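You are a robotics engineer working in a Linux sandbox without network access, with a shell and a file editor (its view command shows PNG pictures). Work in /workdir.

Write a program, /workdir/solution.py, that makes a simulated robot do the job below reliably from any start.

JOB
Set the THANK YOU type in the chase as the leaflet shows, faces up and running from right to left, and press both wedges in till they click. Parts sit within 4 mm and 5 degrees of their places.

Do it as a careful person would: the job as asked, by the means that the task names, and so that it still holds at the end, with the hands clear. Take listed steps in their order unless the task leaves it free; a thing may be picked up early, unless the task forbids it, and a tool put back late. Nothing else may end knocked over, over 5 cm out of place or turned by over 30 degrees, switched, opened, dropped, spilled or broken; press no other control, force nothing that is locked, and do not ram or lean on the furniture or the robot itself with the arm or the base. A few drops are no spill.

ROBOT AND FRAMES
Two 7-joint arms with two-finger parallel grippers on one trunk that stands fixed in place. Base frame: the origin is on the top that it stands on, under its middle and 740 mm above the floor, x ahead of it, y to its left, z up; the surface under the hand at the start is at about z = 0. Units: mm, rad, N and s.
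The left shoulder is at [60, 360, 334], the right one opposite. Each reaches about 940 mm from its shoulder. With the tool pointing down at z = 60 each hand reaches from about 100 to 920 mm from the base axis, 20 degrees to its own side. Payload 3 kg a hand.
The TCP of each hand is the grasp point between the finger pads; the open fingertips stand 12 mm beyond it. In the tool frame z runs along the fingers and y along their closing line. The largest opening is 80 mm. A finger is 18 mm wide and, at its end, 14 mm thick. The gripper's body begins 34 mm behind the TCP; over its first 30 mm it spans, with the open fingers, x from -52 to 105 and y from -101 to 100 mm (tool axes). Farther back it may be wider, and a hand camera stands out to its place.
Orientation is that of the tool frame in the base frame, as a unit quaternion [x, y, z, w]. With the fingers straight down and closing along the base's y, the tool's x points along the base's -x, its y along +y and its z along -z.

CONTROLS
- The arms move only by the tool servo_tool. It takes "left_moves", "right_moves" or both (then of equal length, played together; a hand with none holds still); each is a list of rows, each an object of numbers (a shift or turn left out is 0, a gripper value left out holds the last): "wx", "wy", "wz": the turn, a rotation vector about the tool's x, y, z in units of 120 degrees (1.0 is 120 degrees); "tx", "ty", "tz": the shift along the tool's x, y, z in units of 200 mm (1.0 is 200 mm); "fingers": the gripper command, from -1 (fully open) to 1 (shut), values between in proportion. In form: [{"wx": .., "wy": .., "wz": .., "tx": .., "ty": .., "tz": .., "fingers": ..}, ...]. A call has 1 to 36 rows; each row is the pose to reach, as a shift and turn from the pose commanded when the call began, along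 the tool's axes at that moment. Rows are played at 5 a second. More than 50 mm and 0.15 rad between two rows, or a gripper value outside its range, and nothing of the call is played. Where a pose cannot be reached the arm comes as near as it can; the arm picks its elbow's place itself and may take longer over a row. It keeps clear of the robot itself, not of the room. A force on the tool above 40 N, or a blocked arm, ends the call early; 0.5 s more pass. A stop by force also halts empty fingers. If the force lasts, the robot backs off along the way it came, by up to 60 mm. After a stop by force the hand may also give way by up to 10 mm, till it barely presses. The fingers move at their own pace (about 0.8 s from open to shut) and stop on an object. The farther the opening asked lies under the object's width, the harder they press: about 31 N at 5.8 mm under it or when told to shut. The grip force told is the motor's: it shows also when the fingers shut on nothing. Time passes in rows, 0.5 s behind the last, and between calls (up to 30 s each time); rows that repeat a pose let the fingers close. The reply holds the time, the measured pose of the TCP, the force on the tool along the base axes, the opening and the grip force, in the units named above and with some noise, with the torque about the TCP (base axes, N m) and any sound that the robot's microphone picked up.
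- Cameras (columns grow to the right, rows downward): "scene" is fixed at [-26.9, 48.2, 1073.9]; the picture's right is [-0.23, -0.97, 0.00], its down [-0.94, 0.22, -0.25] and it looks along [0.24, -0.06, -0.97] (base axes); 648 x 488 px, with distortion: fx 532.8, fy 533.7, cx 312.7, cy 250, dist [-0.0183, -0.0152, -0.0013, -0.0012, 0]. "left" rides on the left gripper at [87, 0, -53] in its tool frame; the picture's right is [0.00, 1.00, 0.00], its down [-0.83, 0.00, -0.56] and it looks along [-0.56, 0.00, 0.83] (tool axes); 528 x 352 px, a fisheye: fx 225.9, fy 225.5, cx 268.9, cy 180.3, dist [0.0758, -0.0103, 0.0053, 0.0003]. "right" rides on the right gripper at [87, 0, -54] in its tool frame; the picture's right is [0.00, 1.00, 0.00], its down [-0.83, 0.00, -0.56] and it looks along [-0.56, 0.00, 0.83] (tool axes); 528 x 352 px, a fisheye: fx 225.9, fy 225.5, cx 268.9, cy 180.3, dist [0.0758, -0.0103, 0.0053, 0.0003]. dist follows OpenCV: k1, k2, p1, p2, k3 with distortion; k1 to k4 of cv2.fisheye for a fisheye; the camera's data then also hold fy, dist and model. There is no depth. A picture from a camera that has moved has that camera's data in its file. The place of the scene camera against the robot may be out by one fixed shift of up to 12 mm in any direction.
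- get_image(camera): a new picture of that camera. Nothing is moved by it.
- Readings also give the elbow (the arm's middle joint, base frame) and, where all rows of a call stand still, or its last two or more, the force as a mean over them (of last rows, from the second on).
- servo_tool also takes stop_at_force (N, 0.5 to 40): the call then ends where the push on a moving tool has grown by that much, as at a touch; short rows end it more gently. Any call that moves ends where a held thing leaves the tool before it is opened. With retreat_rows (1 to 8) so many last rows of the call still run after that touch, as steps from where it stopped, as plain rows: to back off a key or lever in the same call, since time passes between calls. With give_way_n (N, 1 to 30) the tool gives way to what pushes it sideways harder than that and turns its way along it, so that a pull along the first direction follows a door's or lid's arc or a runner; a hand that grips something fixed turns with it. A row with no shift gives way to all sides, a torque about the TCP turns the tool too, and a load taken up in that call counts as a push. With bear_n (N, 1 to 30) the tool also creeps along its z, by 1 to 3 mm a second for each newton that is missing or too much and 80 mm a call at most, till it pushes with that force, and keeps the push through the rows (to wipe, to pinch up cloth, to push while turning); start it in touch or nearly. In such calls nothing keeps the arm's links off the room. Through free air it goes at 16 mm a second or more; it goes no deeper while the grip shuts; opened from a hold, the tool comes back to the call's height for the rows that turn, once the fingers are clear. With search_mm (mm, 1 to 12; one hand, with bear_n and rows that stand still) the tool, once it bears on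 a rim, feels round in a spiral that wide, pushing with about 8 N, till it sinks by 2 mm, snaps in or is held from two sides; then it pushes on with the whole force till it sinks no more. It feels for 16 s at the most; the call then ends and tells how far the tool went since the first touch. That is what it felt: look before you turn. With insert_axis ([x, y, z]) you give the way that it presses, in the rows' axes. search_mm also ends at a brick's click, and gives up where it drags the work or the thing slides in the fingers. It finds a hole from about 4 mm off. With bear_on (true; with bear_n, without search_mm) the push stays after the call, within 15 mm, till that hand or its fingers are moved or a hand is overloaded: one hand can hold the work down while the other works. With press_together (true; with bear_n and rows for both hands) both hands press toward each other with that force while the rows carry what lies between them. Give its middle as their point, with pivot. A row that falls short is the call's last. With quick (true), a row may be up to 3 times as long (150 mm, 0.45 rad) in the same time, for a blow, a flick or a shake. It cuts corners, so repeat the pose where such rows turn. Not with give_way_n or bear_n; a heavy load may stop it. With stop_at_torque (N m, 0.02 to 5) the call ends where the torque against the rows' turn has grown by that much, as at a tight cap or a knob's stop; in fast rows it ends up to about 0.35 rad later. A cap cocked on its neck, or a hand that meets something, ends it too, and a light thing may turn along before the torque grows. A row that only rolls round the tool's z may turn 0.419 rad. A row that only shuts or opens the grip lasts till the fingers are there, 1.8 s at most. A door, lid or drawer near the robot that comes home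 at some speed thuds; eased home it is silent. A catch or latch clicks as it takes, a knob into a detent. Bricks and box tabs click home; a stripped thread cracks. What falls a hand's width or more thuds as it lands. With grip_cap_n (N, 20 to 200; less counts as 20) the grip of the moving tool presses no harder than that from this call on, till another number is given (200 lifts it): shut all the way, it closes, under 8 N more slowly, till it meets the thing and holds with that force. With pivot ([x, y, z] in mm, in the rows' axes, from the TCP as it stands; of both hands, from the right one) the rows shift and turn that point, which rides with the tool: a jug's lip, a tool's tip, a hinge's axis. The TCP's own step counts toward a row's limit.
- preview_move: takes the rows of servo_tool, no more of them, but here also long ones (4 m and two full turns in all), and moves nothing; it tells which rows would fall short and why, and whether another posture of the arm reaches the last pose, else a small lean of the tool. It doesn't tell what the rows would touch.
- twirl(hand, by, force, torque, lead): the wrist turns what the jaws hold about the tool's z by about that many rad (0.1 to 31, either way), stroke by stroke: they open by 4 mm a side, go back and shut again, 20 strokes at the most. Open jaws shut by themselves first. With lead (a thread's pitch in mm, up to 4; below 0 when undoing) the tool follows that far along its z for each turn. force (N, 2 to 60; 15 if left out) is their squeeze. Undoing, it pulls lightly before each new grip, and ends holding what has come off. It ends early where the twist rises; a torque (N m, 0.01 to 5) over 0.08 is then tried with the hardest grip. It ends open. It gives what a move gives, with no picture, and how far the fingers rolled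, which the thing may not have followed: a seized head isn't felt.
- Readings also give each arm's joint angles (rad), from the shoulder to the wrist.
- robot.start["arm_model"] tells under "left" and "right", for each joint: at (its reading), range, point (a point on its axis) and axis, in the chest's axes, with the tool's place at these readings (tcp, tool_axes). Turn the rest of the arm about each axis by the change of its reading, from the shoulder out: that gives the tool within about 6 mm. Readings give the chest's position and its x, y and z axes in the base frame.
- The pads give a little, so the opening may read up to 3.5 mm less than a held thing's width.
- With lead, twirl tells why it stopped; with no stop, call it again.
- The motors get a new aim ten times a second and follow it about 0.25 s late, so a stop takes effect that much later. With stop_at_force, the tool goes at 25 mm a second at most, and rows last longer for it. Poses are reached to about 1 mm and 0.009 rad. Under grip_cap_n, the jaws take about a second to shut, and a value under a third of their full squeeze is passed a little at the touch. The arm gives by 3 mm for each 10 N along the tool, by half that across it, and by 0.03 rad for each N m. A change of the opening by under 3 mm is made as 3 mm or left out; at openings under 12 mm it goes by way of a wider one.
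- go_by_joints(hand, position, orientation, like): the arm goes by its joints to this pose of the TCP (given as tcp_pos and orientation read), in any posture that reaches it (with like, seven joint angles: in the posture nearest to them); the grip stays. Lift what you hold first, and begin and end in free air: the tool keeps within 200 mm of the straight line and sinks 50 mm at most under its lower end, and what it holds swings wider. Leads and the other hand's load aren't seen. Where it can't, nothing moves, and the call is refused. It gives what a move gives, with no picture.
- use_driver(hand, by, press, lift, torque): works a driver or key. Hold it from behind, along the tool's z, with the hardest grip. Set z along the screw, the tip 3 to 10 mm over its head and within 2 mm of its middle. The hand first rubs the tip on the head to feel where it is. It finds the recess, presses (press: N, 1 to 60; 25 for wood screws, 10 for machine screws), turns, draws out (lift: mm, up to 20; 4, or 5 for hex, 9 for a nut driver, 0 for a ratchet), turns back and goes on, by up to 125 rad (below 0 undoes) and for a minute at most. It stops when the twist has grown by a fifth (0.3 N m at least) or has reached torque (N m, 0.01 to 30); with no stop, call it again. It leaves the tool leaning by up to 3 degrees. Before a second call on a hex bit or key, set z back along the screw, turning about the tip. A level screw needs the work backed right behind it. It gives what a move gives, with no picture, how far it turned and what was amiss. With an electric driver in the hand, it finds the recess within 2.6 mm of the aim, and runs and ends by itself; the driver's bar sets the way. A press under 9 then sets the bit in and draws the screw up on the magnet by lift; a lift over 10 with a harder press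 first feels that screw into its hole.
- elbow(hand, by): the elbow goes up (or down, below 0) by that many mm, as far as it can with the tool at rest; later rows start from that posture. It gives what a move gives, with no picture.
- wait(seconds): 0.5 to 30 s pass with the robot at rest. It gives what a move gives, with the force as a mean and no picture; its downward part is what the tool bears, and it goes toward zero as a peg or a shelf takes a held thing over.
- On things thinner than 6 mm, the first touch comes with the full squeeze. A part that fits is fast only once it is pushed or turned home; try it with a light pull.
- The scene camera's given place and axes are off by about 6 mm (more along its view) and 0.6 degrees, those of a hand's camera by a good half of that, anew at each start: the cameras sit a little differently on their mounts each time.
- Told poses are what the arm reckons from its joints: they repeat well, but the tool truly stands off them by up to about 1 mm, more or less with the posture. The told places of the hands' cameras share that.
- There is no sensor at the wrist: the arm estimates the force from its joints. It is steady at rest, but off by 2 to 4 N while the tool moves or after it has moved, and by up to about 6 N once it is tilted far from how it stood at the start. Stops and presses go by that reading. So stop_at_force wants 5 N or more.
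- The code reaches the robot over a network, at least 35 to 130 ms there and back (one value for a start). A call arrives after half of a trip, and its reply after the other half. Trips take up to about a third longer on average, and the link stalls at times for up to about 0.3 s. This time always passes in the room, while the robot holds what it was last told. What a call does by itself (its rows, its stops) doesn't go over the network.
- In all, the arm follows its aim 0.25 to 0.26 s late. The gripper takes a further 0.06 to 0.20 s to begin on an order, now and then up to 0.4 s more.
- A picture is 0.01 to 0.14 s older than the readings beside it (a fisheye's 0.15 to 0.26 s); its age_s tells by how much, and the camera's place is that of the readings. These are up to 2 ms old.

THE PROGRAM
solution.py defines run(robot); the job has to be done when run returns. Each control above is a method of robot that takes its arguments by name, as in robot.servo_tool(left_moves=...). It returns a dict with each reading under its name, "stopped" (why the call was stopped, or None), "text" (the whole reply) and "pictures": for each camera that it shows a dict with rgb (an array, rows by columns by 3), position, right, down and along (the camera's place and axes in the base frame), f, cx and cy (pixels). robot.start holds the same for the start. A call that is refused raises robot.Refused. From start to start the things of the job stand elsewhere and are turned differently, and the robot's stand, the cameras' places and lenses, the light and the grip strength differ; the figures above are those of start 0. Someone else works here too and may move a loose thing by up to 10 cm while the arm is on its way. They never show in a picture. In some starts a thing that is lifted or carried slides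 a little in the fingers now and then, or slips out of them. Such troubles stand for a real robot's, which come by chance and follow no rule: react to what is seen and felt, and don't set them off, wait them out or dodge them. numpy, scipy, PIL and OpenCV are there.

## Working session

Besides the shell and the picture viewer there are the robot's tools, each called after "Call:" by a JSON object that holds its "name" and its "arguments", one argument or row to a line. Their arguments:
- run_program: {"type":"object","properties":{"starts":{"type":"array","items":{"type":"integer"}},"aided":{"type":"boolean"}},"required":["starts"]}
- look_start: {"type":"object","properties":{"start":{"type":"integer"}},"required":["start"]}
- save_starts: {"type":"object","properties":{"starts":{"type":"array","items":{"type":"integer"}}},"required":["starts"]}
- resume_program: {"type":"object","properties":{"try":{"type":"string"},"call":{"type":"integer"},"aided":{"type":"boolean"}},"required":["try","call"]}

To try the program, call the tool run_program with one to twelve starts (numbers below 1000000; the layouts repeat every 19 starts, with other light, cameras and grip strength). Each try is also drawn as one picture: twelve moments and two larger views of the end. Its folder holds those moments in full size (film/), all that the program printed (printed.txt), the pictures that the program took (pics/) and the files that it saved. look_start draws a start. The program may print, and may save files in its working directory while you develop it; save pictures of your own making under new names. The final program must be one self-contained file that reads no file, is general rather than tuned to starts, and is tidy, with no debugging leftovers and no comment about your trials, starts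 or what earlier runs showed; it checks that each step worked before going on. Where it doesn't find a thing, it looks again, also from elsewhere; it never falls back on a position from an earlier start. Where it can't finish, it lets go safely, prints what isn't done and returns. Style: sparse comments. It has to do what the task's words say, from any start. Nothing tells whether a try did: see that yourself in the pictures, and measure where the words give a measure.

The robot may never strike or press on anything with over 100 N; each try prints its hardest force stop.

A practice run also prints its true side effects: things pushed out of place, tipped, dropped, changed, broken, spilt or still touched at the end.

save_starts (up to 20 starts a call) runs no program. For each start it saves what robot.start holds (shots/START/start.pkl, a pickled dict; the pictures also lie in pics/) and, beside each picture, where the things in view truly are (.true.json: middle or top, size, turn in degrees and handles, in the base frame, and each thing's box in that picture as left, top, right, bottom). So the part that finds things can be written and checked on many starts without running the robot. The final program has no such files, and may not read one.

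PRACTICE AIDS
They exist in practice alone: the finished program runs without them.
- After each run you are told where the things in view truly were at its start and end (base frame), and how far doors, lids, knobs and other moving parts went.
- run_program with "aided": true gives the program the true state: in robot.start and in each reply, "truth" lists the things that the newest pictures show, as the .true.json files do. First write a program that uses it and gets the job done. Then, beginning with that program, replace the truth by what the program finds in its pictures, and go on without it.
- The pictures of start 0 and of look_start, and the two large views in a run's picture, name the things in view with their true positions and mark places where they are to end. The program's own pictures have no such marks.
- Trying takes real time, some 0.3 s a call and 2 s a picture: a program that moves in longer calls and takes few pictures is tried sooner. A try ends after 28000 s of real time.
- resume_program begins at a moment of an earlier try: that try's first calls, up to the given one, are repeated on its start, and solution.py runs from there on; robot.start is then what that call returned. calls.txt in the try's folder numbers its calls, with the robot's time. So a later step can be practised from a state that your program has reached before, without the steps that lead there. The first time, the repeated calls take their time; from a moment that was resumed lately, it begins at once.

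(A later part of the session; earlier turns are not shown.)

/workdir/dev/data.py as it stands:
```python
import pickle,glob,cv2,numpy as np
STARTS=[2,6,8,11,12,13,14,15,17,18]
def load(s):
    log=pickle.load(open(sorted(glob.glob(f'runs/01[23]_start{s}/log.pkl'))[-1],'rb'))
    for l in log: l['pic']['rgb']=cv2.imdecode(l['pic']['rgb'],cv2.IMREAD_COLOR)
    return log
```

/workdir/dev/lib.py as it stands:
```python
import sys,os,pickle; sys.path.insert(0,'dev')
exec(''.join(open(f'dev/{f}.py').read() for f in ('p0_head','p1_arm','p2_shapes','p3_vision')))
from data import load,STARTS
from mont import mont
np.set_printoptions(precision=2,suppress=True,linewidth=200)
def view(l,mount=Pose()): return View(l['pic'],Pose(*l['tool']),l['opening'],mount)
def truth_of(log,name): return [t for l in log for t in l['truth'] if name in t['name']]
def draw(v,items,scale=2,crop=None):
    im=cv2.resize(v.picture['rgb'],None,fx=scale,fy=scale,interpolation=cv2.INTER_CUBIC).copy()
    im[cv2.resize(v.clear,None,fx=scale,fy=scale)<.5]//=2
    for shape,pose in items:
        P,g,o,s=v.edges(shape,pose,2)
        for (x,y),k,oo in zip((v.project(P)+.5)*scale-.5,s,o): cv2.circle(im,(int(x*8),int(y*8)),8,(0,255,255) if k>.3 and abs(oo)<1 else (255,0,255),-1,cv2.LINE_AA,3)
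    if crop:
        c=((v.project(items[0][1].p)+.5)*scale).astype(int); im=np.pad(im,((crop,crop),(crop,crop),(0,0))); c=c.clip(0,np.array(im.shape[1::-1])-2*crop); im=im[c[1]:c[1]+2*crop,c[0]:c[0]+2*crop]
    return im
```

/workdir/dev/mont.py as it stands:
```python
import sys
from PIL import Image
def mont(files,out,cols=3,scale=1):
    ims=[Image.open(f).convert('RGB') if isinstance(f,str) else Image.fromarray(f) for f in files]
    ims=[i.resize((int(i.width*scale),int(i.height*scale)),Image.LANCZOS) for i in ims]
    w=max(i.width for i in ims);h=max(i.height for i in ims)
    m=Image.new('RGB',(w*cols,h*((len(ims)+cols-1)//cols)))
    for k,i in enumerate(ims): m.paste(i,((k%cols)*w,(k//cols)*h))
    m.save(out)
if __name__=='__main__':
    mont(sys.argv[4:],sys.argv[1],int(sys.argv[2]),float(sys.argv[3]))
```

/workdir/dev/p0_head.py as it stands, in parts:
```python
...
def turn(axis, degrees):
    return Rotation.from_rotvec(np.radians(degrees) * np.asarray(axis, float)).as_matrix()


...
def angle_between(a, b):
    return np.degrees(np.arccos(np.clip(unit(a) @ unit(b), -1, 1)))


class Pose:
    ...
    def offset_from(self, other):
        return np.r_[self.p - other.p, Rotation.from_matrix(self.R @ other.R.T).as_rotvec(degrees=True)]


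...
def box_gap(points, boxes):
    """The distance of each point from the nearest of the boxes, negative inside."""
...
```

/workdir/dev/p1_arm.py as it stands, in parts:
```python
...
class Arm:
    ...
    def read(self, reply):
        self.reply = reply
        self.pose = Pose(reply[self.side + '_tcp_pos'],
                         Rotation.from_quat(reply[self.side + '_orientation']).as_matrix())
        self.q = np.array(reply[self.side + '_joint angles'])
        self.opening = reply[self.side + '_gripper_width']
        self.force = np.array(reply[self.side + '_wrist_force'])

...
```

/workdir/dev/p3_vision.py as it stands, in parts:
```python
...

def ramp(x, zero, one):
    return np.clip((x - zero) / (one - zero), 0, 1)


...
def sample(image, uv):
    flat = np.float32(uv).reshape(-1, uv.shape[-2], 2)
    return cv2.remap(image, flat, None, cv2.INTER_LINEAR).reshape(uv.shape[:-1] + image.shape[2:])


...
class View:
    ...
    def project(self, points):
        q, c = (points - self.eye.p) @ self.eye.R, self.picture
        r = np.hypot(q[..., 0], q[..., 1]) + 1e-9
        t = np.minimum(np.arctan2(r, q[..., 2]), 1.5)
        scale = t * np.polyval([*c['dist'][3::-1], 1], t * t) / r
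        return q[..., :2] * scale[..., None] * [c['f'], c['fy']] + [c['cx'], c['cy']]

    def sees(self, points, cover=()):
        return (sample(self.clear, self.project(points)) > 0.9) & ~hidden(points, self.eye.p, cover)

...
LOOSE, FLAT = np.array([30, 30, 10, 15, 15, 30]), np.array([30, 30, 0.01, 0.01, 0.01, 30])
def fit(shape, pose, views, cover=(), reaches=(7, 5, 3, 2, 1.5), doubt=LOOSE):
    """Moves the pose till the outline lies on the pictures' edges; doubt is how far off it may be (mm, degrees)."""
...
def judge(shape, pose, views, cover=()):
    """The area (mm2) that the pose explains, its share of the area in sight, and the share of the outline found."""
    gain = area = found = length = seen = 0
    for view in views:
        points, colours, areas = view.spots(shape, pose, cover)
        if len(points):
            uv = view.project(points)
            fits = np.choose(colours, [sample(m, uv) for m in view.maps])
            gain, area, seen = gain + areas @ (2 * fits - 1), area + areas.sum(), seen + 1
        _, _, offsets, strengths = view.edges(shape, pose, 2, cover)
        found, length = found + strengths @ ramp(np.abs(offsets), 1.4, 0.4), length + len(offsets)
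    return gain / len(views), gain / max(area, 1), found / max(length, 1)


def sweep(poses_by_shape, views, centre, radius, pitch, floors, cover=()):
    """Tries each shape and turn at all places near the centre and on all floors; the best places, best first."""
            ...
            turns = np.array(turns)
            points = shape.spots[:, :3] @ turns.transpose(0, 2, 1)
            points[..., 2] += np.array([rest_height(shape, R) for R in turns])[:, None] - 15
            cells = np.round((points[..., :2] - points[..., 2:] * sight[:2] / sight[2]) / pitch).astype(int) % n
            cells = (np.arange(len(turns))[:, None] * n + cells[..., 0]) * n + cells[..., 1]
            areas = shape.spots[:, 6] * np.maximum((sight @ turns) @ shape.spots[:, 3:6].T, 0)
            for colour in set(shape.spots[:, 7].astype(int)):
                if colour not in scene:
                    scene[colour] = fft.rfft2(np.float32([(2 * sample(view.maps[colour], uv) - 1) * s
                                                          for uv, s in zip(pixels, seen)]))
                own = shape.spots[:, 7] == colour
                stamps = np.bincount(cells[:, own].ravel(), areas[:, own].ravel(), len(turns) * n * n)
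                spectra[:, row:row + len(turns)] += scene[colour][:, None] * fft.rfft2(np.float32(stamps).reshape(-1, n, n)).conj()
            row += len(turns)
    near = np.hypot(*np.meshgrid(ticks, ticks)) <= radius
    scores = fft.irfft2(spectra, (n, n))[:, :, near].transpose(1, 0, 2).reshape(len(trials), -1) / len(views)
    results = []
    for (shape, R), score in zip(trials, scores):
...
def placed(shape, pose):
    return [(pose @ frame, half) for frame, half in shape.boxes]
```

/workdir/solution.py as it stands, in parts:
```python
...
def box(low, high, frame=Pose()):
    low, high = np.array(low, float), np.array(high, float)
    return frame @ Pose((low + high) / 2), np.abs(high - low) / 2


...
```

View /workdir/pics/b.png

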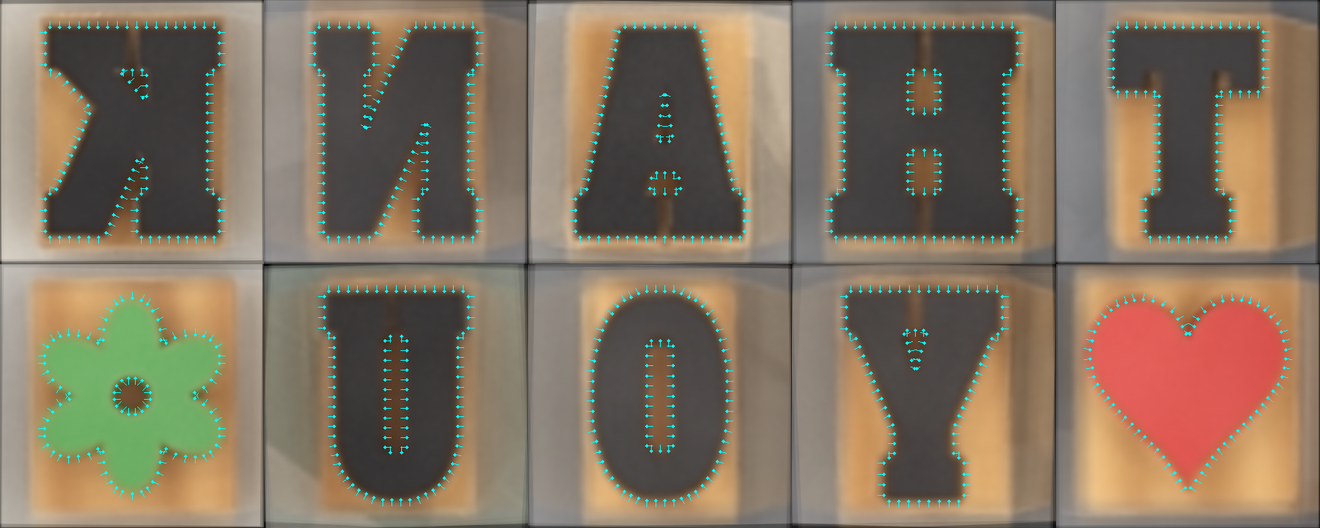

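```bash
cd /workdir; python3 - <<'EOF'
s=open('dev/p3_vision.py').read()
s=s.replace('''            gain, area, seen = gain + areas @ (2 * fits - 1), area + areas.sum(), seen + 1''',
'''            gain, area = gain + areas @ ((1 + WORTH[colours]) * fits - 1), area + areas @ WORTH[colours]''')
s=s.replace("gain = area = found = length = seen = 0","gain = area = found = length = 0")
s=s.replace('''np.float32([(2 * sample(view.maps[colour], uv) - 1) * s
                                                          for uv, s in zip(pixels, seen)])''','''np.float32([((1 + WORTH[colour]) * sample(view.maps[colour], uv) - 1) * s
                                                          for uv, s in zip(pixels, seen)])''')
s=s.replace('''def ramp(''','''WORTH = np.where(np.arange(10) == INK, 0.45, 1)
UPRIGHT, SIDEWAYS, ENDWISE = np.eye(3), turn(X, 90), turn(Y, 90)


def ramp(''',1)
s+='''

def spun(shape, stances, step):
    """The stances turned about the vertical, without those that look alike."""
    turns = []
    for R in (turn(Z, yaw) @ stance for stance in stances for yaw in range(0, 360, step)):
        if not turns or np.abs(np.array(turns)[:, None] - R @ np.array(shape.symmetries)).max((2, 3)).min() > 0.01:
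            turns.append(R)
    return shape, turns


USUAL = [spun(block, [UPRIGHT], 10) for block in BLOCKS] + [
    spun(BAR, [UPRIGHT, ENDWISE], 4), spun(WEDGE, [UPRIGHT, SIDEWAYS, ENDWISE, turn(X, 180)], 12)]
TOPPLED = [spun(block, [SIDEWAYS, SIDEWAYS.T, ENDWISE, ENDWISE.T, turn(X, 180)], 12) for block in BLOCKS]


def find_chase(views):
    found = sweep([spun(CHASE, [UPRIGHT], 6)], views, np.array([340, -70, 0]), 300, 5, [0])
    pose = fit(CHASE, found[0][2], views, doubt=FLAT)
    return pose if judge(CHASE, pose, views)[0] > 3500 else None


def find_leaflet(views):
    """Its body as a box, by matching the tones of its lower row of pictures."""
    pattern = np.ones((28, 102), np.float32)
    for tone, left, right, top, bottom in ((0.7, 3, 24, 6, 23), (0.7, 28, 49, 6, 23), (0.35, 54, 75, 3, 19),
                                           (0.35, 77, 100, 3, 23)):
        pattern[top:bottom, left:right] = tone
    z, y = np.meshgrid(np.arange(118, 6, -4), np.arange(500, -600, -4), indexing='ij')
    best = 0.5, None
    for x, yaw in product(range(400, 640, 4), range(-12, 13, 3)):
        frame = Pose((x, 0, 0), turn(Z, yaw) @ turn(Y, 27))
        points = frame(np.stack([0 * y, y, z], -1))
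        tones, weights = 0, 1e-3
        for view in views:
            uv = view.project(points)
            clear = sample(view.clear, uv)
            tones, weights = tones + clear * (np.minimum(sample(view.light, uv), 1) - 0.8), weights + clear
        match = cv2.matchTemplate(np.float32(tones / weights), pattern, cv2.TM_CCOEFF_NORMED)[0]
        if match.max() > best[0]:
            best = match.max(), box((0, -212, 0), (60, 212, 297), frame @ Pose(Y * (298 - 4 * match.argmax())))
    print('leaflet', best[0])  # DEBUG
    return best[1]


class Part:
    def __init__(self, shape, pose, views, cover=()):
        self.shape, self.pose = shape, pose
        self.gain, self.share, self.sharp = judge(shape, pose, views, cover)
        self.merit = self.gain * (0.3 + self.sharp)

    def boxes(self):
        return placed(self.shape, self.pose)


def nearest_views(views, point, cover, count=3):
    around = point + 14 * np.array([X, -X, Y, -Y, Z, 0 * Z])
    ranked = sorted(((v.sees(around, cover).mean() ** 2 / np.linalg.norm(v.eye.p - point), i)
                     for i, v in enumerate(views)), reverse=True)
    return [views[i] for merit, i in ranked[:count] if merit > 0.6 * ranked[0][0]]


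def settled(shape, pose, views, cover):
    """The part fitted lying level and fitted leaning, whichever suits the pictures."""
    flat = Part(shape, fit(shape, pose, views, cover, (5, 3, 2, 1.5), FLAT), views, cover)
    leaning = Part(shape, fit(shape, flat.pose, views, cover, (7, 5, 4, 3, 2, 1.5)), views, cover)
    return leaning if leaning.merit > 1.06 * flat.merit else flat


def identify(views, point, kinds, cover, floors=(0, 8)):
    """The candidates for a thing near the point, best first."""
    long = [kind for kind in kinds if kind[0] is BAR]
    short = [kind for kind in kinds if kind[0] is not BAR]
    found = sweep(short, views, point, 22, 1.5, floors, cover) if short else []
    found = sorted(found + (sweep(long, views, point, 80, 3, floors, cover) if long else []), key=lambda f: -f[0])
    tried = []
    for score, shape, pose in found:
        if score < max(40, 0.4 * found[0][0]) or len(tried) == 7:
            break
        turns = pose.R @ np.array(shape.symmetries)
        if not any(s is shape and np.abs(turns - p.R).max((1, 2)).min() < 0.45 for s, p in tried):
            tried.append((shape, pose))
    return sorted((settled(shape, pose, views, cover) for shape, pose in tried), key=lambda part: -part.merit)


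def colourful_places(views, centre, radius, cover):
    """A plan of the table that shows where the pictures hold the colours of parts."""
    ticks = np.arange(-radius, radius + 1, 4.0)
    grid = np.stack([*np.meshgrid(ticks + centre[0], ticks + centre[1]), np.full((len(ticks),) * 2, 18)], -1)
    colour, weights = 0, 1e-3
    for view in views:
        weight = view.sees(grid, cover) * (300 / np.linalg.norm(grid - view.eye.p, axis=-1)) ** 6
        colour = colour + weight * sample(np.max(view.maps[:INK], 0), view.project(grid))
        weights = weights + weight
    return grid, colour / weights * (np.hypot(*np.meshgrid(ticks, ticks)) <= radius)


def find_parts(views, centre, radius, cover, kinds=USUAL):
    grid, colour = colourful_places(views, centre, radius, cover)
    colour *= (grid[..., 0] > 40) & (grid[..., 0] < 640) & (np.abs(grid[..., 1]) < 570)
    parts = []
    for _ in range(40):
        heat = ndimage.gaussian_filter(colour, 2.2)
        if heat.max() < 0.15:
            break
        point = grid.reshape(-1, 3)[heat.argmax()]
        known = cover + [b for part in parts for b in part.boxes()]
        near = nearest_views(views, point, known)
        found = identify(near, point, kinds, known) if near else []
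        print(point, heat.max().round(2), len(near), [(p.shape.name, int(p.gain), round(p.share, 2), round(p.sharp, 2)) for p in found[:3]]) if VERBOSE else 0  # DEBUG
        if found and found[0].share > 0.25 and found[0].sharp > 0.25:
            parts.append(found[0])
            colour *= box_gap(grid, found[0].boxes()) > 7
        colour *= np.linalg.norm(grid - point, axis=-1) > 14
    return parts
VERBOSE = 0  # DEBUG
'''
open('dev/p3_vision.py','w').write(s)
EOF
cat >> dev/lib.py <<'EOF'
def short(n): return n.split()[1].upper() if n.startswith('letter') else {'locking':'wedge','spacer':'bar'}.get(n.split()[0],n.split()[0])
def truths(ls):
    T={}
    for l in ls:
        for t in l['truth']:
            if 'board' not in t['name'] and 'type' not in t['name']: T[t['name'],tuple(t['centre'])]=t
    return list(T.values())
def compare(p,T):
    t=min(T,key=lambda t:np.linalg.norm(p.pose.p-t['centre'])); d=p.pose.p-t['centre']
    tilt=angle_between(p.pose.R[:,2],Z); yaw=np.degrees(np.arctan2(-p.pose.R[1,1],-p.pose.R[0,1]))
    per=360/min(2,len(p.shape.symmetries)); dy=(yaw-t['yaw']+per/2)%per-per/2
    dt=tilt-t['tilt']
    if p.shape is BAR: dt=min(tilt,180-tilt)-min(t['tilt'],180-t['tilt'])
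    return t,d,dy,dt,short(t['name'])==p.shape.name
EOF
cat > dev/t11.py <<'EOF'
exec(open('dev/lib.py').read())
cal=pickle.load(open('dev/cal.pkl','rb'))
VERBOSE=len(sys.argv)>1
for s in ([int(a) for a in sys.argv[1:]] or STARTS):
    log=load(s); t0=time.time()
    mk=lambda tags:[view(l,Pose(*cal[s,l['side']][:2])) for l in log if l['tag'] in tags]
    lf=find_leaflet([view(l) for l in log if l['tag']=='first']); t=truth_of(log,'leaflet')[0]
    fr = Pose(np.array(t['centre']) * [1, 1, 0], turn(Z, t['yaw'] + 90))@Pose((-96,0,0), turn(Y,27))@Pose((30,0,148.5))
    print('START',s,lf[0].offset_from(fr),'%.1fs'%(time.time()-t0))
    ch=Pose(*cal[s,'right'][2:])
    cover=[lf,box((-81,-92.5,0),(81,92.5,22),ch)]
    V=mk(('survey',)); P=find_parts(V,np.array([340,0,0]),600,cover)
    T=truths([l for l in log if l['tag']=='survey']); got=[]
    for p in P:
        t,d,dy,dt,ok=compare(p,T); got.append(id(t))
        if not ok or np.abs(d).max()>3 or abs(dy)>4 or abs(dt)>7: print('  ',p.shape.name,short(t['name']),t['centre'],t['tilt'],d,int(dy),int(dt),int(p.gain),'%.2f %.2f'%(p.share,p.sharp))
    print('   missed',[(short(t['name']),t['centre'],t['tilt']) for t in T if id(t) not in got],'%.1fs'%(time.time()-t0), 'min share/sharp %.2f %.2f'%(min(p.share for p in P),min(p.sharp for p in P)))
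EOF
python3 dev/t11.py
```

```text
leaflet 0.832535
START 2 [-5.  4.  0.  0.  0.  0.] 1.0s
   bar A [418.0, 361.0, 16.0] 13 [ 81.61 292.32 -10.27] 35 7 1303 0.72 0.37
   bar A [418.0, 361.0, 16.0] 13 [ 79.21 285.02  -0.5 ] 32 -12 1288 0.68 0.37
   bar bar [422.0, -315.0, 16.0] 0 [-0.32 -0.44 -0.64] 0 81 3017 0.98 0.72
   wedge A [418.0, 361.0, 16.0] 13 [124.27 193.     3.37] -23 85 689 0.84 0.32
   bar A [418.0, 361.0, 16.0] 13 [ 78.79 251.01  -0.5 ] 33 -12 737 0.28 0.26
   bar A [418.0, 361.0, 16.0] 13 [-43.72 246.19 -12.62] -59 70 829 0.28 0.27
   bar A [418.0, 361.0, 16.0] 13 [105.95 254.28  -7.67] 30 -9 700 0.38 0.48
   bar A [418.0, 361.0, 16.0] 13 [ 79.08 278.7   -0.5 ] 32 -12 1072 0.43 0.25
   bar A [418.0, 361.0, 16.0] 13 [ 77.74 250.55   1.  ] 32 76 706 0.28 0.25
   missed [] 25.1s min share/sharp 0.28 0.25
leaflet 0.80144554
START 6 [-1.    0.97  0.   -0.   -0.    1.  ] 1.0s
   bar A [462.0, 295.0, 20.0] 0 [ 35.93 356.14 -19.38] -88 20 1374 0.73 0.37
   bar A [462.0, 295.0, 20.0] 0 [ 35.9  355.72 -19.26] -88 20 1365 0.73 0.38
   wedge A [462.0, 295.0, 20.0] 0 [ 93.25 260.52 -12.  ] 85 90 814 0.82 0.31
   bar A [462.0, 295.0, 20.0] 0 [ 34.11 328.37 -15.86] 89 77 1085 0.47 0.36
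   bar A [462.0, 295.0, 20.0] 0 [ 31.57 368.1  -14.81] 87 65 1139 0.68 0.44
   Y A [462.0, 295.0, 20.0] 0 [-0.8  -0.42  1.61] -179 3 750 0.66 0.40
   bar A [462.0, 295.0, 20.0] 0 [ 27.88 321.06  -1.93] -87 74 777 0.43 0.33
   bar A [462.0, 295.0, 20.0] 0 [173.33 307.41   0.49] -5 87 351 0.31 0.27
   bar A [462.0, 295.0, 20.0] 0 [ 48.1  314.82  -3.  ] 88 89 698 0.34 0.33
   bar bar [417.0, -194.0, 9.0] 90 [ 0.33 -5.89  5.72] 4 -80 2447 0.81 0.45
   missed [] 25.8s min share/sharp 0.31 0.27
leaflet 0.808409
START 8 [ 6.   -2.03  0.   -0.   -0.    1.  ] 1.0s
   wedge Y [464.0, 253.0, 18.0] 18 [ 87.41 273.59 -10.79] 73 56 862 0.91 0.26
   bar Y [464.0, 253.0, 18.0] 18 [ 35.13 407.    -8.53] -33 4 1245 0.73 0.51
   bar Y [464.0, 253.0, 18.0] 18 [ 33.43 368.41  -6.05] -31 55 957 0.53 0.35
   bar Y [464.0, 253.0, 18.0] 18 [ 30.04 364.58   0.25] -29 51 896 0.52 0.38
   bar bar [382.0, -400.0, 16.0] 0 [-1.14 -0.59  3.07] 0 85 2520 0.90 0.74
   bar Y [464.0, 253.0, 18.0] 18 [ 34.54 364.75  -2.5 ] -34 -17 780 0.51 0.41
   missed [('T', [405.0, 149.0, 20.0], 0), ('H', [274.0, 12.0, 20.0], 0), ('N', [450.0, 49.0, 20.0], 0), ('K', [186.0, 231.0, 12.0], 0), ('O', [465.0, -36.0, 17.0], 15), ('U', [181.0, 99.0, 12.0], 0), ('wedge', [295.0, -465.0, 25.0], 0)] 21.4s min share/sharp 0.51 0.26
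leaflet 0.78353506
START 11 [-2. -4.  0.  0.  0.  0.] 1.0s
   flower flower [182.0, 465.0, 12.0] 0 [-4.23 -1.45 -0.5 ] 0 0 967 0.63 0.55
   bar bar [453.0, -285.0, 13.0] 17 [ 0.49 -0.66 -2.15] 0 -11 3058 0.98 0.86
   missed [('wedge', [297.0, -287.0, 16.0], 90)] 12.9s min share/sharp 0.41 0.48
leaflet 0.812645
START 12 [1. 1. 0. 0. 0. 0.] 1.1s
   bar A [485.0, 227.0, 16.0] 13 [  6.43 421.52  -2.38] -53 8 1056 0.64 0.38
   bar bar [395.0, -522.0, 15.0] 6 [ 1.21 -1.86 -2.3 ] 0 51 2645 0.91 0.61
   bar bar [470.0, -460.0, 9.0] 90 [-0.97 -1.35  0.81] 0 -73 2837 0.97 0.86
   bar A [485.0, 227.0, 16.0] 13 [  6.43 379.8    1.  ] -53 76 657 0.35 0.25
   missed [('H', [440.0, -4.0, 20.0], 0), ('N', [426.0, 78.0, 20.0], 0), ('K', [172.0, 187.0, 12.0], 0), ('Y', [405.0, 204.0, 20.0], 0), ('O', [350.0, 12.0, 20.0], 0), ('U', [274.0, 144.0, 20.0], 0)] 21.6s min share/sharp 0.35 0.25
leaflet 0.7888899
START 13 [-7.   -2.03  0.   -0.   -0.    1.  ] 1.0s
   missed [] 10.9s min share/sharp 0.54 0.47
leaflet 0.8298154
START 14 [ 0. -4.  0.  0.  0.  0.] 1.0s
   bar N [434.0, 195.0, 16.0] 17 [228.78 369.79   7.31] -82 68 514 0.33 0.28
   bar A [369.0, 232.0, 20.0] 0 [112.12 386.25  -7.15] 31 18 884 0.49 0.37
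   bar bar [244.0, -502.0, 16.0] 0 [1.54 3.25 0.51] 0 4 1974 0.97 0.73
   bar A [369.0, 232.0, 20.0] 0 [110.64 376.44  -7.62] 30 70 571 0.41 0.35
   wedge A [369.0, 232.0, 20.0] 0 [ -2.57 227.05  -0.37] -57 88 348 0.33 0.26
   bar A [369.0, 232.0, 20.0] 0 [110.05 391.2   -3.  ] 30 89 1170 0.51 0.28
   missed [('T', [300.0, 144.0, 20.0], 0), ('H', [224.0, 12.0, 20.0], 0), ('K', [131.0, 122.0, 12.0], 0), ('Y', [396.0, 129.0, 20.0], 0), ('O', [417.0, 23.0, 20.0], 0), ('U', [126.0, 24.0, 12.0], 0), ('wedge', [190.0, -410.0, 12.0], 95)] 22.3s min share/sharp 0.33 0.26
leaflet 0.7638578
START 15 [2. 3. 0. 0. 0. 0.] 1.0s
   wedge A [457.0, 318.0, 20.0] 0 [ 89.61 232.4   -2.67] 9 24 720 0.88 0.39
   bar A [457.0, 318.0, 20.0] 0 [ 47.3  342.78 -19.92] 2 71 1238 0.75 0.43
   T Y [486.0, 164.0, 15.0] 18 [ 0.61 -0.46  0.29] 1 -1 731 0.61 0.55
   bar A [457.0, 318.0, 20.0] 0 [ 42.17 298.55  -7.7 ] 0 72 853 0.40 0.39
   bar A [457.0, 318.0, 20.0] 0 [ 42.1  298.63  -7.73] 0 72 853 0.40 0.40
   bar A [457.0, 318.0, 20.0] 0 [ 73.52 297.67 -12.95] -2 31 810 0.52 0.38
   bar A [457.0, 318.0, 20.0] 0 [ 42.05 298.51  -7.66] 0 71 851 0.40 0.40
   bar A [457.0, 318.0, 20.0] 0 [ 43.68 321.02  -4.5 ] -1 0 1055 0.47 0.34
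   wedge K [274.0, 310.0, 20.0] 0 [-125.56  238.79   -4.53] -72 112 717 0.84 0.81
   bar A [457.0, 318.0, 20.0] 0 [ 41.41 296.37  -5.72] 0 73 472 0.29 0.36
   wedge A [457.0, 318.0, 20.0] 0 [-52.05 237.41 -21.07] 89 126 381 0.46 0.29
   missed [('O', [469.0, 51.0, 13.0], 90)] 25.3s min share/sharp 0.29 0.29
leaflet 0.7902265
START 17 [ 6. -4.  0.  0.  0.  0.] 1.0s
   bar A [455.0, 351.0, 20.0] 0 [ 38.92 295.78  -4.5 ] 50 0 1452 0.55 0.30
   bar A [455.0, 351.0, 20.0] 0 [ 36.71 260.9   -2.88] 50 82 864 0.35 0.27
   wedge A [455.0, 351.0, 20.0] 0 [ 87.06 203.62  -3.75] 4 76 773 0.88 0.36
   O H [476.0, 122.0, 19.0] 21 [-1.94 -0.66  2.2 ] 1 -1 623 0.56 0.31
   bar A [455.0, 351.0, 20.0] 0 [ 35.57 296.53  -2.08] 50 78 1347 0.60 0.31
   bar O [410.0, 72.0, 16.0] 14 [-34.93 -93.73 -13.83] 68 1 598 0.84 0.38
   N N [464.0, 211.0, 20.0] 0 [ 0.38  1.   -0.17] -179 3 478 0.44 0.57
   bar A [455.0, 351.0, 20.0] 0 [ 68.25 261.55  -9.12] 48 63 740 0.51 0.46
   bar A [455.0, 351.0, 20.0] 0 [ 36.08 261.49  -2.44] 51 78 880 0.36 0.27
   bar A [455.0, 351.0, 20.0] 0 [ 61.67 268.42  -4.5 ] 48 0 592 0.28 0.45
   bar H [476.0, 122.0, 19.0] 21 [140.84 -63.81  -8.7 ] -21 66 105 0.64 0.77
   missed [('wedge', [297.0, -278.0, 16.0], 90)] 24.1s min share/sharp 0.28 0.27
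leaflet 0.8076614
START 18 [-1.   -1.03  0.   -0.   -0.    1.  ] 0.9s
   bar A [431.0, 241.0, 17.0] 15 [ 52.65 393.92  -5.92] -21 0 1194 0.62 0.29
   bar bar [211.0, -336.0, 16.0] 0 [-0.31 -0.   -0.61] 0 81 2007 0.96 0.57
   wedge A [431.0, 241.0, 17.0] 15 [112.42 265.86  -9.42] 69 68 899 0.83 0.27
   wedge wedge [228.0, -467.0, 16.0] 90 [-0.55 -0.09 -2.28] 0 -20 556 0.60 0.61
   bar A [431.0, 241.0, 17.0] 15 [ 51.18 379.39  -2.53] -23 1 903 0.50 0.27
   bar A [431.0, 241.0, 17.0] 15 [ 48.62 396.95  -3.22] -23 56 1114 0.59 0.31
   bar A [431.0, 241.0, 17.0] 15 [197.92 373.28  -1.5 ] 40 -14 645 0.34 0.26
   wedge A [431.0, 241.0, 17.0] 15 [ 51.63 265.95  -8.87] 67 75 337 0.31 0.28
   bar A [431.0, 241.0, 17.0] 15 [ 50.8  389.92  -1.5 ] -22 -14 1144 0.50 0.25
   missed [('H', [224.0, 62.0, 20.0], 0), ('N', [401.0, 93.0, 20.0], 0), ('K', [134.0, 256.0, 12.0], 0), ('O', [340.0, 13.0, 17.0], 15), ('U', [224.0, 194.0, 20.0], 0), ('wedge', [262.0, -423.0, 16.0], 90)] 22.4s min share/sharp 0.31 0.25
```

```bash
cd /workdir; cat > dev/t12.py <<'EOF'
exec(open('dev/lib.py').read())
cal=pickle.load(open('dev/cal.pkl','rb')); ims=[]
for s in (2,11,14,17):
    log=load(s)
    V=[view(l,Pose(*cal[s,l['side']][:2])) for l in log if l['tag']=='survey']
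    xs=np.arange(760,-40,-2.); ys=np.arange(720,-720,-2.)
    G=np.stack([*np.meshgrid(xs,ys,indexing='ij'),np.full((len(xs),len(ys)),0.)],-1)
    acc=0;w=1e-9
    for v in V:
        uv=v.project(G); c=(sample(v.clear,uv)*(300/np.linalg.norm(G-v.eye.p,axis=-1))**6)[...,None]
        acc=acc+c*sample(v.rgb,uv); w=w+c
    im=np.uint8(acc/w).copy()
    for y in range(-700,701,100): cv2.putText(im,str(y),(int((720-y)/2)-8,10),0,.35,(255,0,0)); cv2.line(im,(int((720-y)/2),10),(int((720-y)/2),16),(255,0,0))
    for x in range(0,701,100): cv2.putText(im,'-'+str(x),(0,int((760-x)/2)+3),0,.35,(255,0,0))
    ims.append(im)
mont(ims,'pics/b.png',2,1)
EOF
python3 dev/t12.py
```

```text
(no output)
```

View /workdir/pics/b.png

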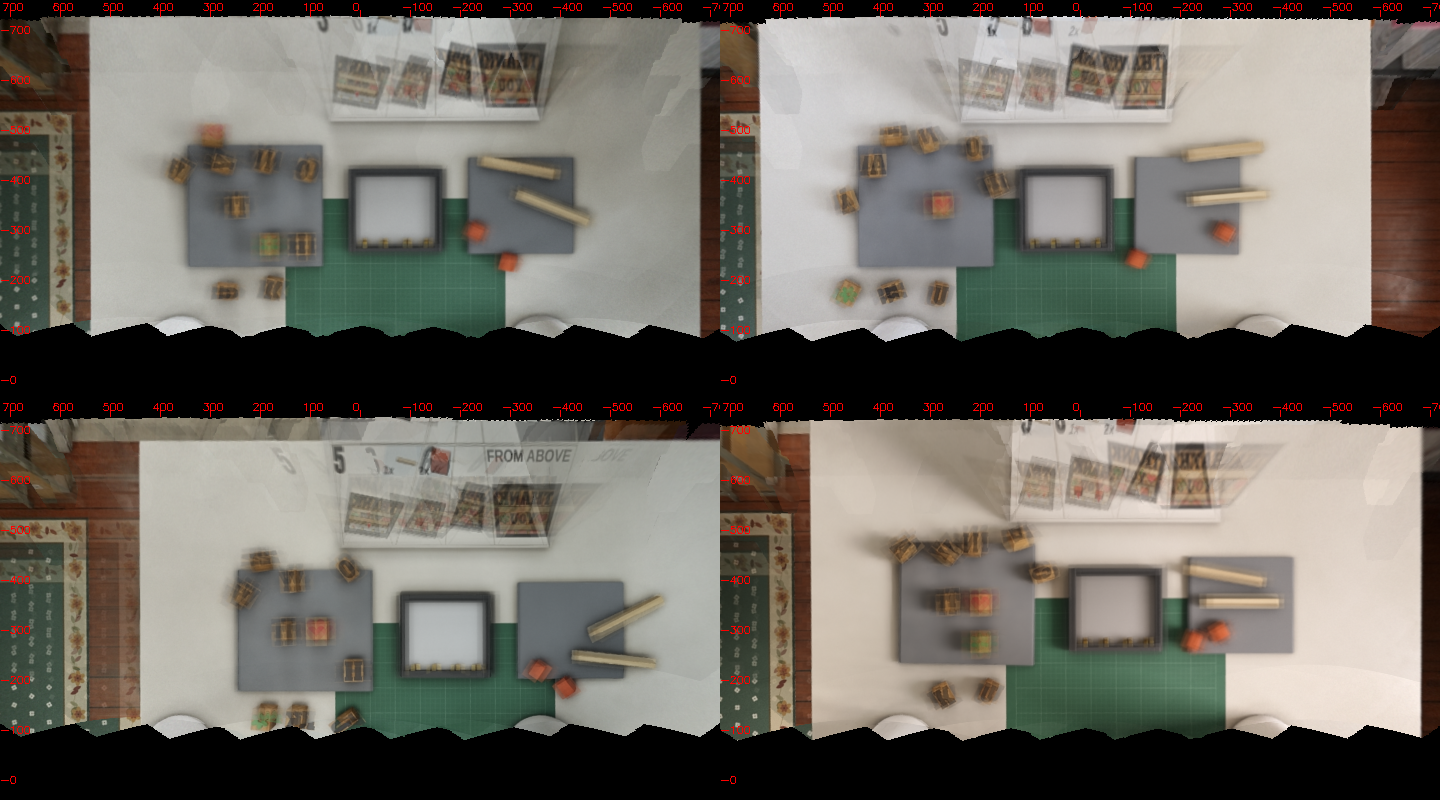

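```bash
cd /workdir; python3 - <<'EOF'
s=open('dev/p3_vision.py').read()
s=s.replace('''def find_parts(views, centre, radius, cover, kinds=USUAL):
    grid, colour = colourful_places(views, centre, radius, cover)
    colour *= (grid[..., 0] > 40) & (grid[..., 0] < 640) & (np.abs(grid[..., 1]) < 570)
''','''def find_parts(views, centre, radius, table, cover, kinds=USUAL):
    grid, colour = colourful_places(views, centre, radius, cover)
    colour *= box_gap(grid, [table]) < 0
''')
open('dev/p3_vision.py','w').write(s)
s=open('dev/t11.py').read()
s=s.replace("600,cover)","700,box((-300,-560,-50),(320,560,50),ch),cover)")
open('dev/t11.py','w').write(s)
EOF
sed -i "/print('leaflet'/d" dev/p3_vision.py
python3 dev/t11.py 11 17 | cut -c1-170; python3 dev/t11.py
```

```text
START 11 [-2. -4.  0.  0.  0.  0.] 1.0s
[348. 276.  18.] 0.97 3 [('heart', 1015, np.float64(0.64), np.float64(0.6)), ('heart', 1016, np.float64(0.64), np.float64(0.6)), ('heart', 1015, np.float64(0.64), np.floa
[180. 460.  18.] 0.92 3 [('flower', 967, np.float64(0.63), np.float64(0.55)), ('flower', 964, np.float64(0.63), np.float64(0.54)), ('flower', 735, np.float64(0.5), np.flo
[ 248. -108.   18.] 0.91 3 [('wedge', 1005, np.float64(0.95), np.float64(0.91)), ('wedge', 1004, np.float64(0.95), np.float64(0.9)), ('wedge', 1011, np.float64(0.93), np.
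[ 296. -288.   18.] 0.89 3 [('bar', 2747, np.float64(0.92), np.float64(0.78)), ('bar', 2418, np.float64(0.89), np.float64(0.7))]
[476. 376.  18.] 0.86 3 [('T', 753, np.float64(0.63), np.float64(0.63)), ('Y', 710, np.float64(0.59), np.float64(0.5)), ('U', 603, np.float64(0.53), np.float64(0.45))]
[ 452. -288.   18.] 0.86 3 [('bar', 3058, np.float64(0.98), np.float64(0.86)), ('bar', 3078, np.float64(0.98), np.float64(0.84))]
[464. 300.  18.] 0.8 3 [('N', 656, np.float64(0.58), np.float64(0.59)), ('N', 636, np.float64(0.56), np.float64(0.55)), ('A', 539, np.float64(0.45), np.float64(0.36))]
[364. 456.  18.] 0.72 3 [('Y', 687, np.float64(0.62), np.float64(0.6)), ('T', 665, np.float64(0.61), np.float64(0.5)), ('A', 559, np.float64(0.49), np.float64(0.39))]
[448. 208.  18.] 0.71 3 [('O', 481, np.float64(0.5), np.float64(0.64)), ('U', 351, np.float64(0.36), np.float64(0.52)), ('U', 349, np.float64(0.36), np.float64(0.52))]
[396. 140.  18.] 0.71 3 [('H', 696, np.float64(0.65), np.float64(0.65)), ('K', 535, np.float64(0.52), np.float64(0.52)), ('N', 528, np.float64(0.53), np.float64(0.41))]
[416. 404.  18.] 0.61 3 [('A', 667, np.float64(0.62), np.float64(0.63)), ('Y', 664, np.float64(0.63), np.float64(0.45)), ('U', 540, np.float64(0.57), np.float64(0.43))]
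[188. 360.  18.] 0.54 3 [('K', 540, np.float64(0.51), np.float64(0.48)), ('N', 484, np.float64(0.48), np.float64(0.41)), ('N', 475, np.float64(0.47), np.float64(0.4))]
[192. 276.  18.] 0.45 3 [('U', 409, np.float64(0.41), np.float64(0.6)), ('O', 420, np.float64(0.42), np.float64(0.56)), ('U', 341, np.float64(0.34), np.float64(0.52))]
[ 304. -276.   18.] 0.36 3 [('bar', 2660, np.float64(0.89), np.float64(0.77)), ('bar', 2474, np.float64(0.92), np.float64(0.72))]
[ 300. -304.   18.] 0.29 3 [('bar', 2695, np.float64(0.88), np.float64(0.76)), ('bar', 2493, np.float64(0.91), np.float64(0.79))]
[472. 336.  18.] 0.23 3 []
[ 280. -292.   18.] 0.21 3 [('bar', 2660, np.float64(0.89), np.float64(0.77)), ('bar', 2401, np.float64(0.9), np.float64(0.71)), ('wedge', 951, np.float64(0.88), np.float
[376. 132.  18.] 0.19 3 [('bar', 359, np.float64(0.43), np.float64(0.2)), ('bar', 335, np.float64(0.63), np.float64(0.24)), ('bar', 300, np.float64(0.65), np.float64(0.21
[412. 132.  18.] 0.18 3 [('bar', 411, np.float64(0.77), np.float64(0.19)), ('bar', 385, np.float64(0.52), np.float64(0.17)), ('bar', 349, np.float64(0.79), np.float64(0.2
   flower flower [182.0, 465.0, 12.0] 0 [-4.23 -1.45 -0.5 ] 0 0 967 0.63 0.55
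   bar bar [453.0, -285.0, 13.0] 17 [ 0.49 -0.66 -2.15] 0 -11 3058 0.98 0.86
   missed [('wedge', [297.0, -287.0, 16.0], 90)] 12.6s min share/sharp 0.41 0.48
START 17 [ 6. -4.  0.  0.  0.  0.] 1.0s
[352. 196.  18.] 0.95 3 [('heart', 985, np.float64(0.6), np.float64(0.7)), ('heart', 985, np.float64(0.6), np.float64(0.7)), ('heart', 986, np.float64(0.6), np.float64(0.
[400.  44.  18.] 0.93 3 [('bar', 886, np.float64(0.71), np.float64(0.13)), ('bar', 763, np.float64(0.63), np.float64(0.18)), ('bar', 547, np.float64(0.64), np.float64(0.2
[ 280. -224.   18.] 0.9 3 [('wedge', 1085, np.float64(0.98), np.float64(0.63)), ('wedge', 1087, np.float64(0.98), np.float64(0.62)), ('wedge', 1087, np.float64(0.98), np.
[276. 196.  18.] 0.88 3 [('flower', 1005, np.float64(0.66), np.float64(0.68)), ('flower', 705, np.float64(0.46), np.float64(0.47)), ('flower', 710, np.float64(0.46), np.f
[ 296. -276.   18.] 0.88 3 [('bar', 2504, np.float64(0.84), np.float64(0.8)), ('bar', 2340, np.float64(0.84), np.float64(0.73))]
[468. 120.  18.] 0.86 3 [('O', 623, np.float64(0.56), np.float64(0.31)), ('U', 584, np.float64(0.52), np.float64(0.35)), ('bar', 579, np.float64(0.2), np.float64(0.24))]
[ 416. -220.   18.] 0.79 3 [('bar', 2680, np.float64(0.92), np.float64(0.74)), ('bar', 2708, np.float64(0.92), np.float64(0.73))]
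[376.  36.  18.] 0.76 3 [('bar', 598, np.float64(0.84), np.float64(0.38)), ('bar', 872, np.float64(0.76), np.float64(0.14)), ('bar', 769, np.float64(0.73), np.float64(0.1
[440. 260.  18.] 0.73 3 [('Y', 454, np.float64(0.42), np.float64(0.5)), ('T', 478, np.float64(0.45), np.float64(0.43)), ('A', 289, np.float64(0.25), np.float64(0.33))]
[444. 356.  18.] 0.73 3 [('A', 687, np.float64(0.61), np.float64(0.67)), ('Y', 700, np.float64(0.64), np.float64(0.46)), ('U', 593, np.float64(0.59), np.float64(0.45))]
[452. 212.  18.] 0.72 3 [('N', 478, np.float64(0.44), np.float64(0.57)), ('N', 446, np.float64(0.42), np.float64(0.58)), ('Y', 406, np.float64(0.36), np.float64(0.37))]
[348. 256.  18.] 0.7 3 [('T', 609, np.float64(0.62), np.float64(0.52)), ('Y', 484, np.float64(0.48), np.float64(0.36)), ('T', 338, np.float64(0.34), np.float64(0.42))]
[192. 200.  18.] 0.7 3 [('U', 414, np.float64(0.42), np.float64(0.64)), ('O', 409, np.float64(0.42), np.float64(0.61)), ('U', 348, np.float64(0.36), np.float64(0.54))]
[404.  80.  18.] 0.66 3 [('O', 478, np.float64(0.56), np.float64(0.68)), ('bar', 874, np.float64(0.71), np.float64(0.13)), ('bar', 673, np.float64(0.66), np.float64(0.16)
[192. 280.  18.] 0.62 3 [('K', 560, np.float64(0.52), np.float64(0.51)), ('A', 518, np.float64(0.46), np.float64(0.4)), ('A', 519, np.float64(0.46), np.float64(0.38))]
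[480. 164.  18.] 0.59 3 [('bar', 286, np.float64(0.18), np.float64(0.27)), ('bar', 270, np.float64(0.16), np.float64(0.3))]
[648. 104.  18.] 0.43 1 [('bar', 219, np.float64(0.64), np.float64(0.75)), ('bar', 213, np.float64(0.65), np.float64(0.71)), ('bar', 213, np.float64(0.67), np.float64(0.5
[412.  32.  18.] 0.42 3 [('bar', 807, np.float64(0.9), np.float64(0.19)), ('bar', 724, np.float64(0.85), np.float64(0.16)), ('bar', 658, np.float64(0.84), np.float64(0.13
[600. 152.  18.] 0.41 2 [('bar', 62, np.float64(0.83), np.float64(0.58)), ('bar', 102, np.float64(0.25), np.float64(0.24)), ('bar', 92, np.float64(0.22), np.float64(0.27)
[628. 140.  18.] 0.39 2 [('bar', 104, np.float64(0.68), np.float64(0.71)), ('bar', 83, np.float64(0.86), np.float64(0.7)), ('bar', 115, np.float64(0.29), np.float64(0.31)
[540. 156.  18.] 0.39 3 []
[ 124. -300.   18.] 0.37 2 [('bar', 95, np.float64(0.25), np.float64(0.57)), ('bar', 99, np.float64(0.29), np.float64(0.5)), ('bar', 96, np.float64(0.26), np.float64(0.52
[ 308. -288.   18.] 0.37 3 [('bar', 2504, np.float64(0.84), np.float64(0.8)), ('bar', 2376, np.float64(0.81), np.float64(0.76))]
[196. 220.  18.] 0.36 3 []
[568. 156.  18.] 0.35 3 []
[356.  40.  18.] 0.34 3 [('bar', 752, np.float64(0.86), np.float64(0.15)), ('bar', 645, np.float64(0.83), np.float64(0.14)), ('bar', 492, np.float64(0.52), np.float64(0.1
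[ 300. -260.   18.] 0.33 3 [('bar', 2504, np.float64(0.84), np.float64(0.8)), ('bar', 2385, np.float64(0.81), np.float64(0.76))]
[ 416. -200.   18.] 0.32 3 [('bar', 1114, np.float64(0.43), np.float64(0.56)), ('bar', 858, np.float64(0.41), np.float64(0.52))]
[380.  56.  18.] 0.31 3 [('bar', 736, np.float64(0.81), np.float64(0.19)), ('bar', 758, np.float64(0.93), np.float64(0.13)), ('bar', 544, np.float64(0.69), np.float64(0.1
[592. 180.  18.] 0.31 2 [('bar', 107, np.float64(0.2), np.float64(0.23)), ('bar', 92, np.float64(0.19), np.float64(0.22))]
[480. 184.  18.] 0.3 3 [('bar', 324, np.float64(0.23), np.float64(0.28)), ('bar', 227, np.float64(0.15), np.float64(0.3))]
[560. 184.  18.] 0.29 3 []
[ 384. -204.   18.] 0.26 3 [('bar', 2658, np.float64(0.92), np.float64(0.78)), ('bar', 2129, np.float64(0.92), np.float64(0.8))]
[640. 124.  18.] 0.26 1 [('bar', 184, np.float64(0.64), np.float64(0.71)), ('bar', 245, np.float64(0.56), np.float64(0.32)), ('bar', 183, np.float64(0.47), np.float64(0.4
[472. 244.  18.] 0.25 2 [('bar', 321, np.float64(0.18), np.float64(0.28)), ('bar', 291, np.float64(0.15), np.float64(0.26))]
[328.  36.  18.] 0.24 3 [('bar', 809, np.float64(0.87), np.float64(0.22)), ('bar', 599, np.float64(0.84), np.float64(0.38)), ('bar', 643, np.float64(0.66), np.float64(0.2
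[296.  32.  18.] 0.23 3 [('bar', 729, np.float64(0.82), np.float64(0.14)), ('bar', 578, np.float64(0.82), np.float64(0.22)), ('bar', 633, np.float64(0.78), np.float64(0.1
[620. 168.  18.] 0.23 1 [('bar', 162, np.float64(0.07), np.float64(0.41)), ('bar', 134, np.float64(0.07), np.float64(0.4))]
[ 288. -288.   18.] 0.23 3 [('bar', 2504, np.float64(0.84), np.float64(0.79)), ('bar', 2372, np.float64(0.81), np.float64(0.76))]
[412. 368.  18.] 0.23 3 []
   O H [476.0, 122.0, 19.0] 21 [-1.94 -0.66  2.2 ] 1 -1 623 0.56 0.31
   bar O [410.0, 72.0, 16.0] 14 [-34.93 -93.73 -13.83] 68 1 598 0.84 0.38
   N N [464.0, 211.0, 20.0] 0 [ 0.38  1.   -0.17] -179 3 478 0.44 0.57
   bar H [476.0, 122.0, 19.0] 21 [140.   -65.37 -10.76] -19 67 219 0.64 0.75
   bar H [476.0, 122.0, 19.0] 21 [146.65 -48.76 -11.5 ] -38 -20 62 0.83 0.58
   bar H [476.0, 122.0, 19.0] 21 [133.16 -50.69  -6.26] -24 67 104 0.68 0.71
   bar wedge [280.0, -227.0, 16.0] 90 [-235.86  -74.    -11.65] -70 -84 95 0.25 0.57
   bar bar [406.0, -289.0, 16.0] 0 [ 3.42 16.75 -0.5 ] 0 0 1114 0.43 0.56
   bar H [476.0, 122.0, 19.0] 21 [131.38 -70.02  -4.83] 0 -13 184 0.64 0.71
   missed [('wedge', [297.0, -278.0, 16.0], 90)] 24.2s min share/sharp 0.25 0.31
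START 2 [-5.  4.  0.  0.  0.  0.] 1.0s
   bar bar [422.0, -315.0, 16.0] 0 [-0.32 -0.44 -0.64] 0 81 3017 0.98 0.72
   missed [] 13.3s min share/sharp 0.46 0.60
START 6 [-1.    0.97  0.   -0.   -0.    1.  ] 0.8s
   Y A [462.0, 295.0, 20.0] 0 [-0.8  -0.42  1.61] -179 3 750 0.66 0.40
   bar bar [417.0, -194.0, 9.0] 90 [ 0.33 -5.89  5.72] 4 -80 2447 0.81 0.45
   missed [] 10.0s min share/sharp 0.46 0.40
START 8 [ 6.   -2.03  0.   -0.   -0.    1.  ] 0.9s
   bar bar [382.0, -400.0, 16.0] 0 [-1.14 -0.59  3.07] 0 85 2520 0.90 0.74
   H H [274.0, 12.0, 20.0] 0 [-0.66 -1.46 -4.15] 0 1 365 0.40 0.56
   bar bar [255.0, -530.0, 14.0] 19 [ 0.65 -1.37  1.5 ] -1 -18 1553 0.68 0.56
   bar bar [255.0, -530.0, 14.0] 19 [ 2.2  -1.16  1.5 ] -1 -18 1562 0.68 0.54
   missed [('wedge', [295.0, -465.0, 25.0], 0)] 9.2s min share/sharp 0.37 0.54
START 11 [-2. -4.  0.  0.  0.  0.] 0.8s
   flower flower [182.0, 465.0, 12.0] 0 [-4.23 -1.45 -0.5 ] 0 0 967 0.63 0.55
   bar bar [453.0, -285.0, 13.0] 17 [ 0.49 -0.66 -2.15] 0 -11 3058 0.98 0.86
   missed [('wedge', [297.0, -287.0, 16.0], 90)] 10.7s min share/sharp 0.41 0.48
START 12 [1. 1. 0. 0. 0. 0.] 0.9s
   bar bar [395.0, -522.0, 15.0] 6 [ 1.21 -1.86 -2.3 ] 0 51 2645 0.91 0.61
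   bar bar [470.0, -460.0, 9.0] 90 [-0.97 -1.35  0.81] 0 -73 2837 0.97 0.86
   missed [] 11.2s min share/sharp 0.28 0.49
START 13 [-7.   -2.03  0.   -0.   -0.    1.  ] 1.0s
   missed [] 10.4s min share/sharp 0.54 0.47
START 14 [ 0. -4.  0.  0.  0.  0.] 0.8s
   bar bar [244.0, -502.0, 16.0] 0 [1.54 3.25 0.51] 0 4 1974 0.97 0.73
   missed [] 8.7s min share/sharp 0.46 0.61
START 15 [2. 3. 0. 0. 0. 0.] 1.0s
   T Y [486.0, 164.0, 15.0] 18 [ 0.61 -0.46  0.29] 1 -1 731 0.61 0.55
   missed [('O', [469.0, 51.0, 13.0], 90)] 10.6s min share/sharp 0.46 0.55
START 17 [ 6. -4.  0.  0.  0.  0.] 1.0s
   O H [476.0, 122.0, 19.0] 21 [-1.94 -0.66  2.2 ] 1 -1 623 0.56 0.31
   bar O [410.0, 72.0, 16.0] 14 [-34.93 -93.73 -13.83] 68 1 598 0.84 0.38
   N N [464.0, 211.0, 20.0] 0 [ 0.38  1.   -0.17] -179 3 478 0.44 0.57
   bar H [476.0, 122.0, 19.0] 21 [140.   -65.37 -10.76] -19 67 219 0.64 0.75
   bar H [476.0, 122.0, 19.0] 21 [146.65 -48.76 -11.5 ] -38 -20 62 0.83 0.58
   bar H [476.0, 122.0, 19.0] 21 [133.16 -50.69  -6.26] -24 67 104 0.68 0.71
   bar wedge [280.0, -227.0, 16.0] 90 [-235.86  -74.    -11.65] -70 -84 95 0.25 0.57
   bar bar [406.0, -289.0, 16.0] 0 [ 3.42 16.75 -0.5 ] 0 0 1114 0.43 0.56
   bar H [476.0, 122.0, 19.0] 21 [131.38 -70.02  -4.83] 0 -13 184 0.64 0.71
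   missed [('wedge', [297.0, -278.0, 16.0], 90)] 23.3s min share/sharp 0.25 0.31
START 18 [-1.   -1.03  0.   -0.   -0.    1.  ] 1.0s
   bar bar [211.0, -336.0, 16.0] 0 [-0.31 -0.   -0.61] 0 81 2007 0.96 0.57
   wedge wedge [228.0, -467.0, 16.0] 90 [-0.55 -0.09 -2.28] 0 -20 556 0.60 0.61
   bar bar [365.0, -337.0, 16.0] 0 [-12.42 -15.3   -0.51] 0 2 2119 0.71 0.72
   missed [] 11.3s min share/sharp 0.43 0.57
```

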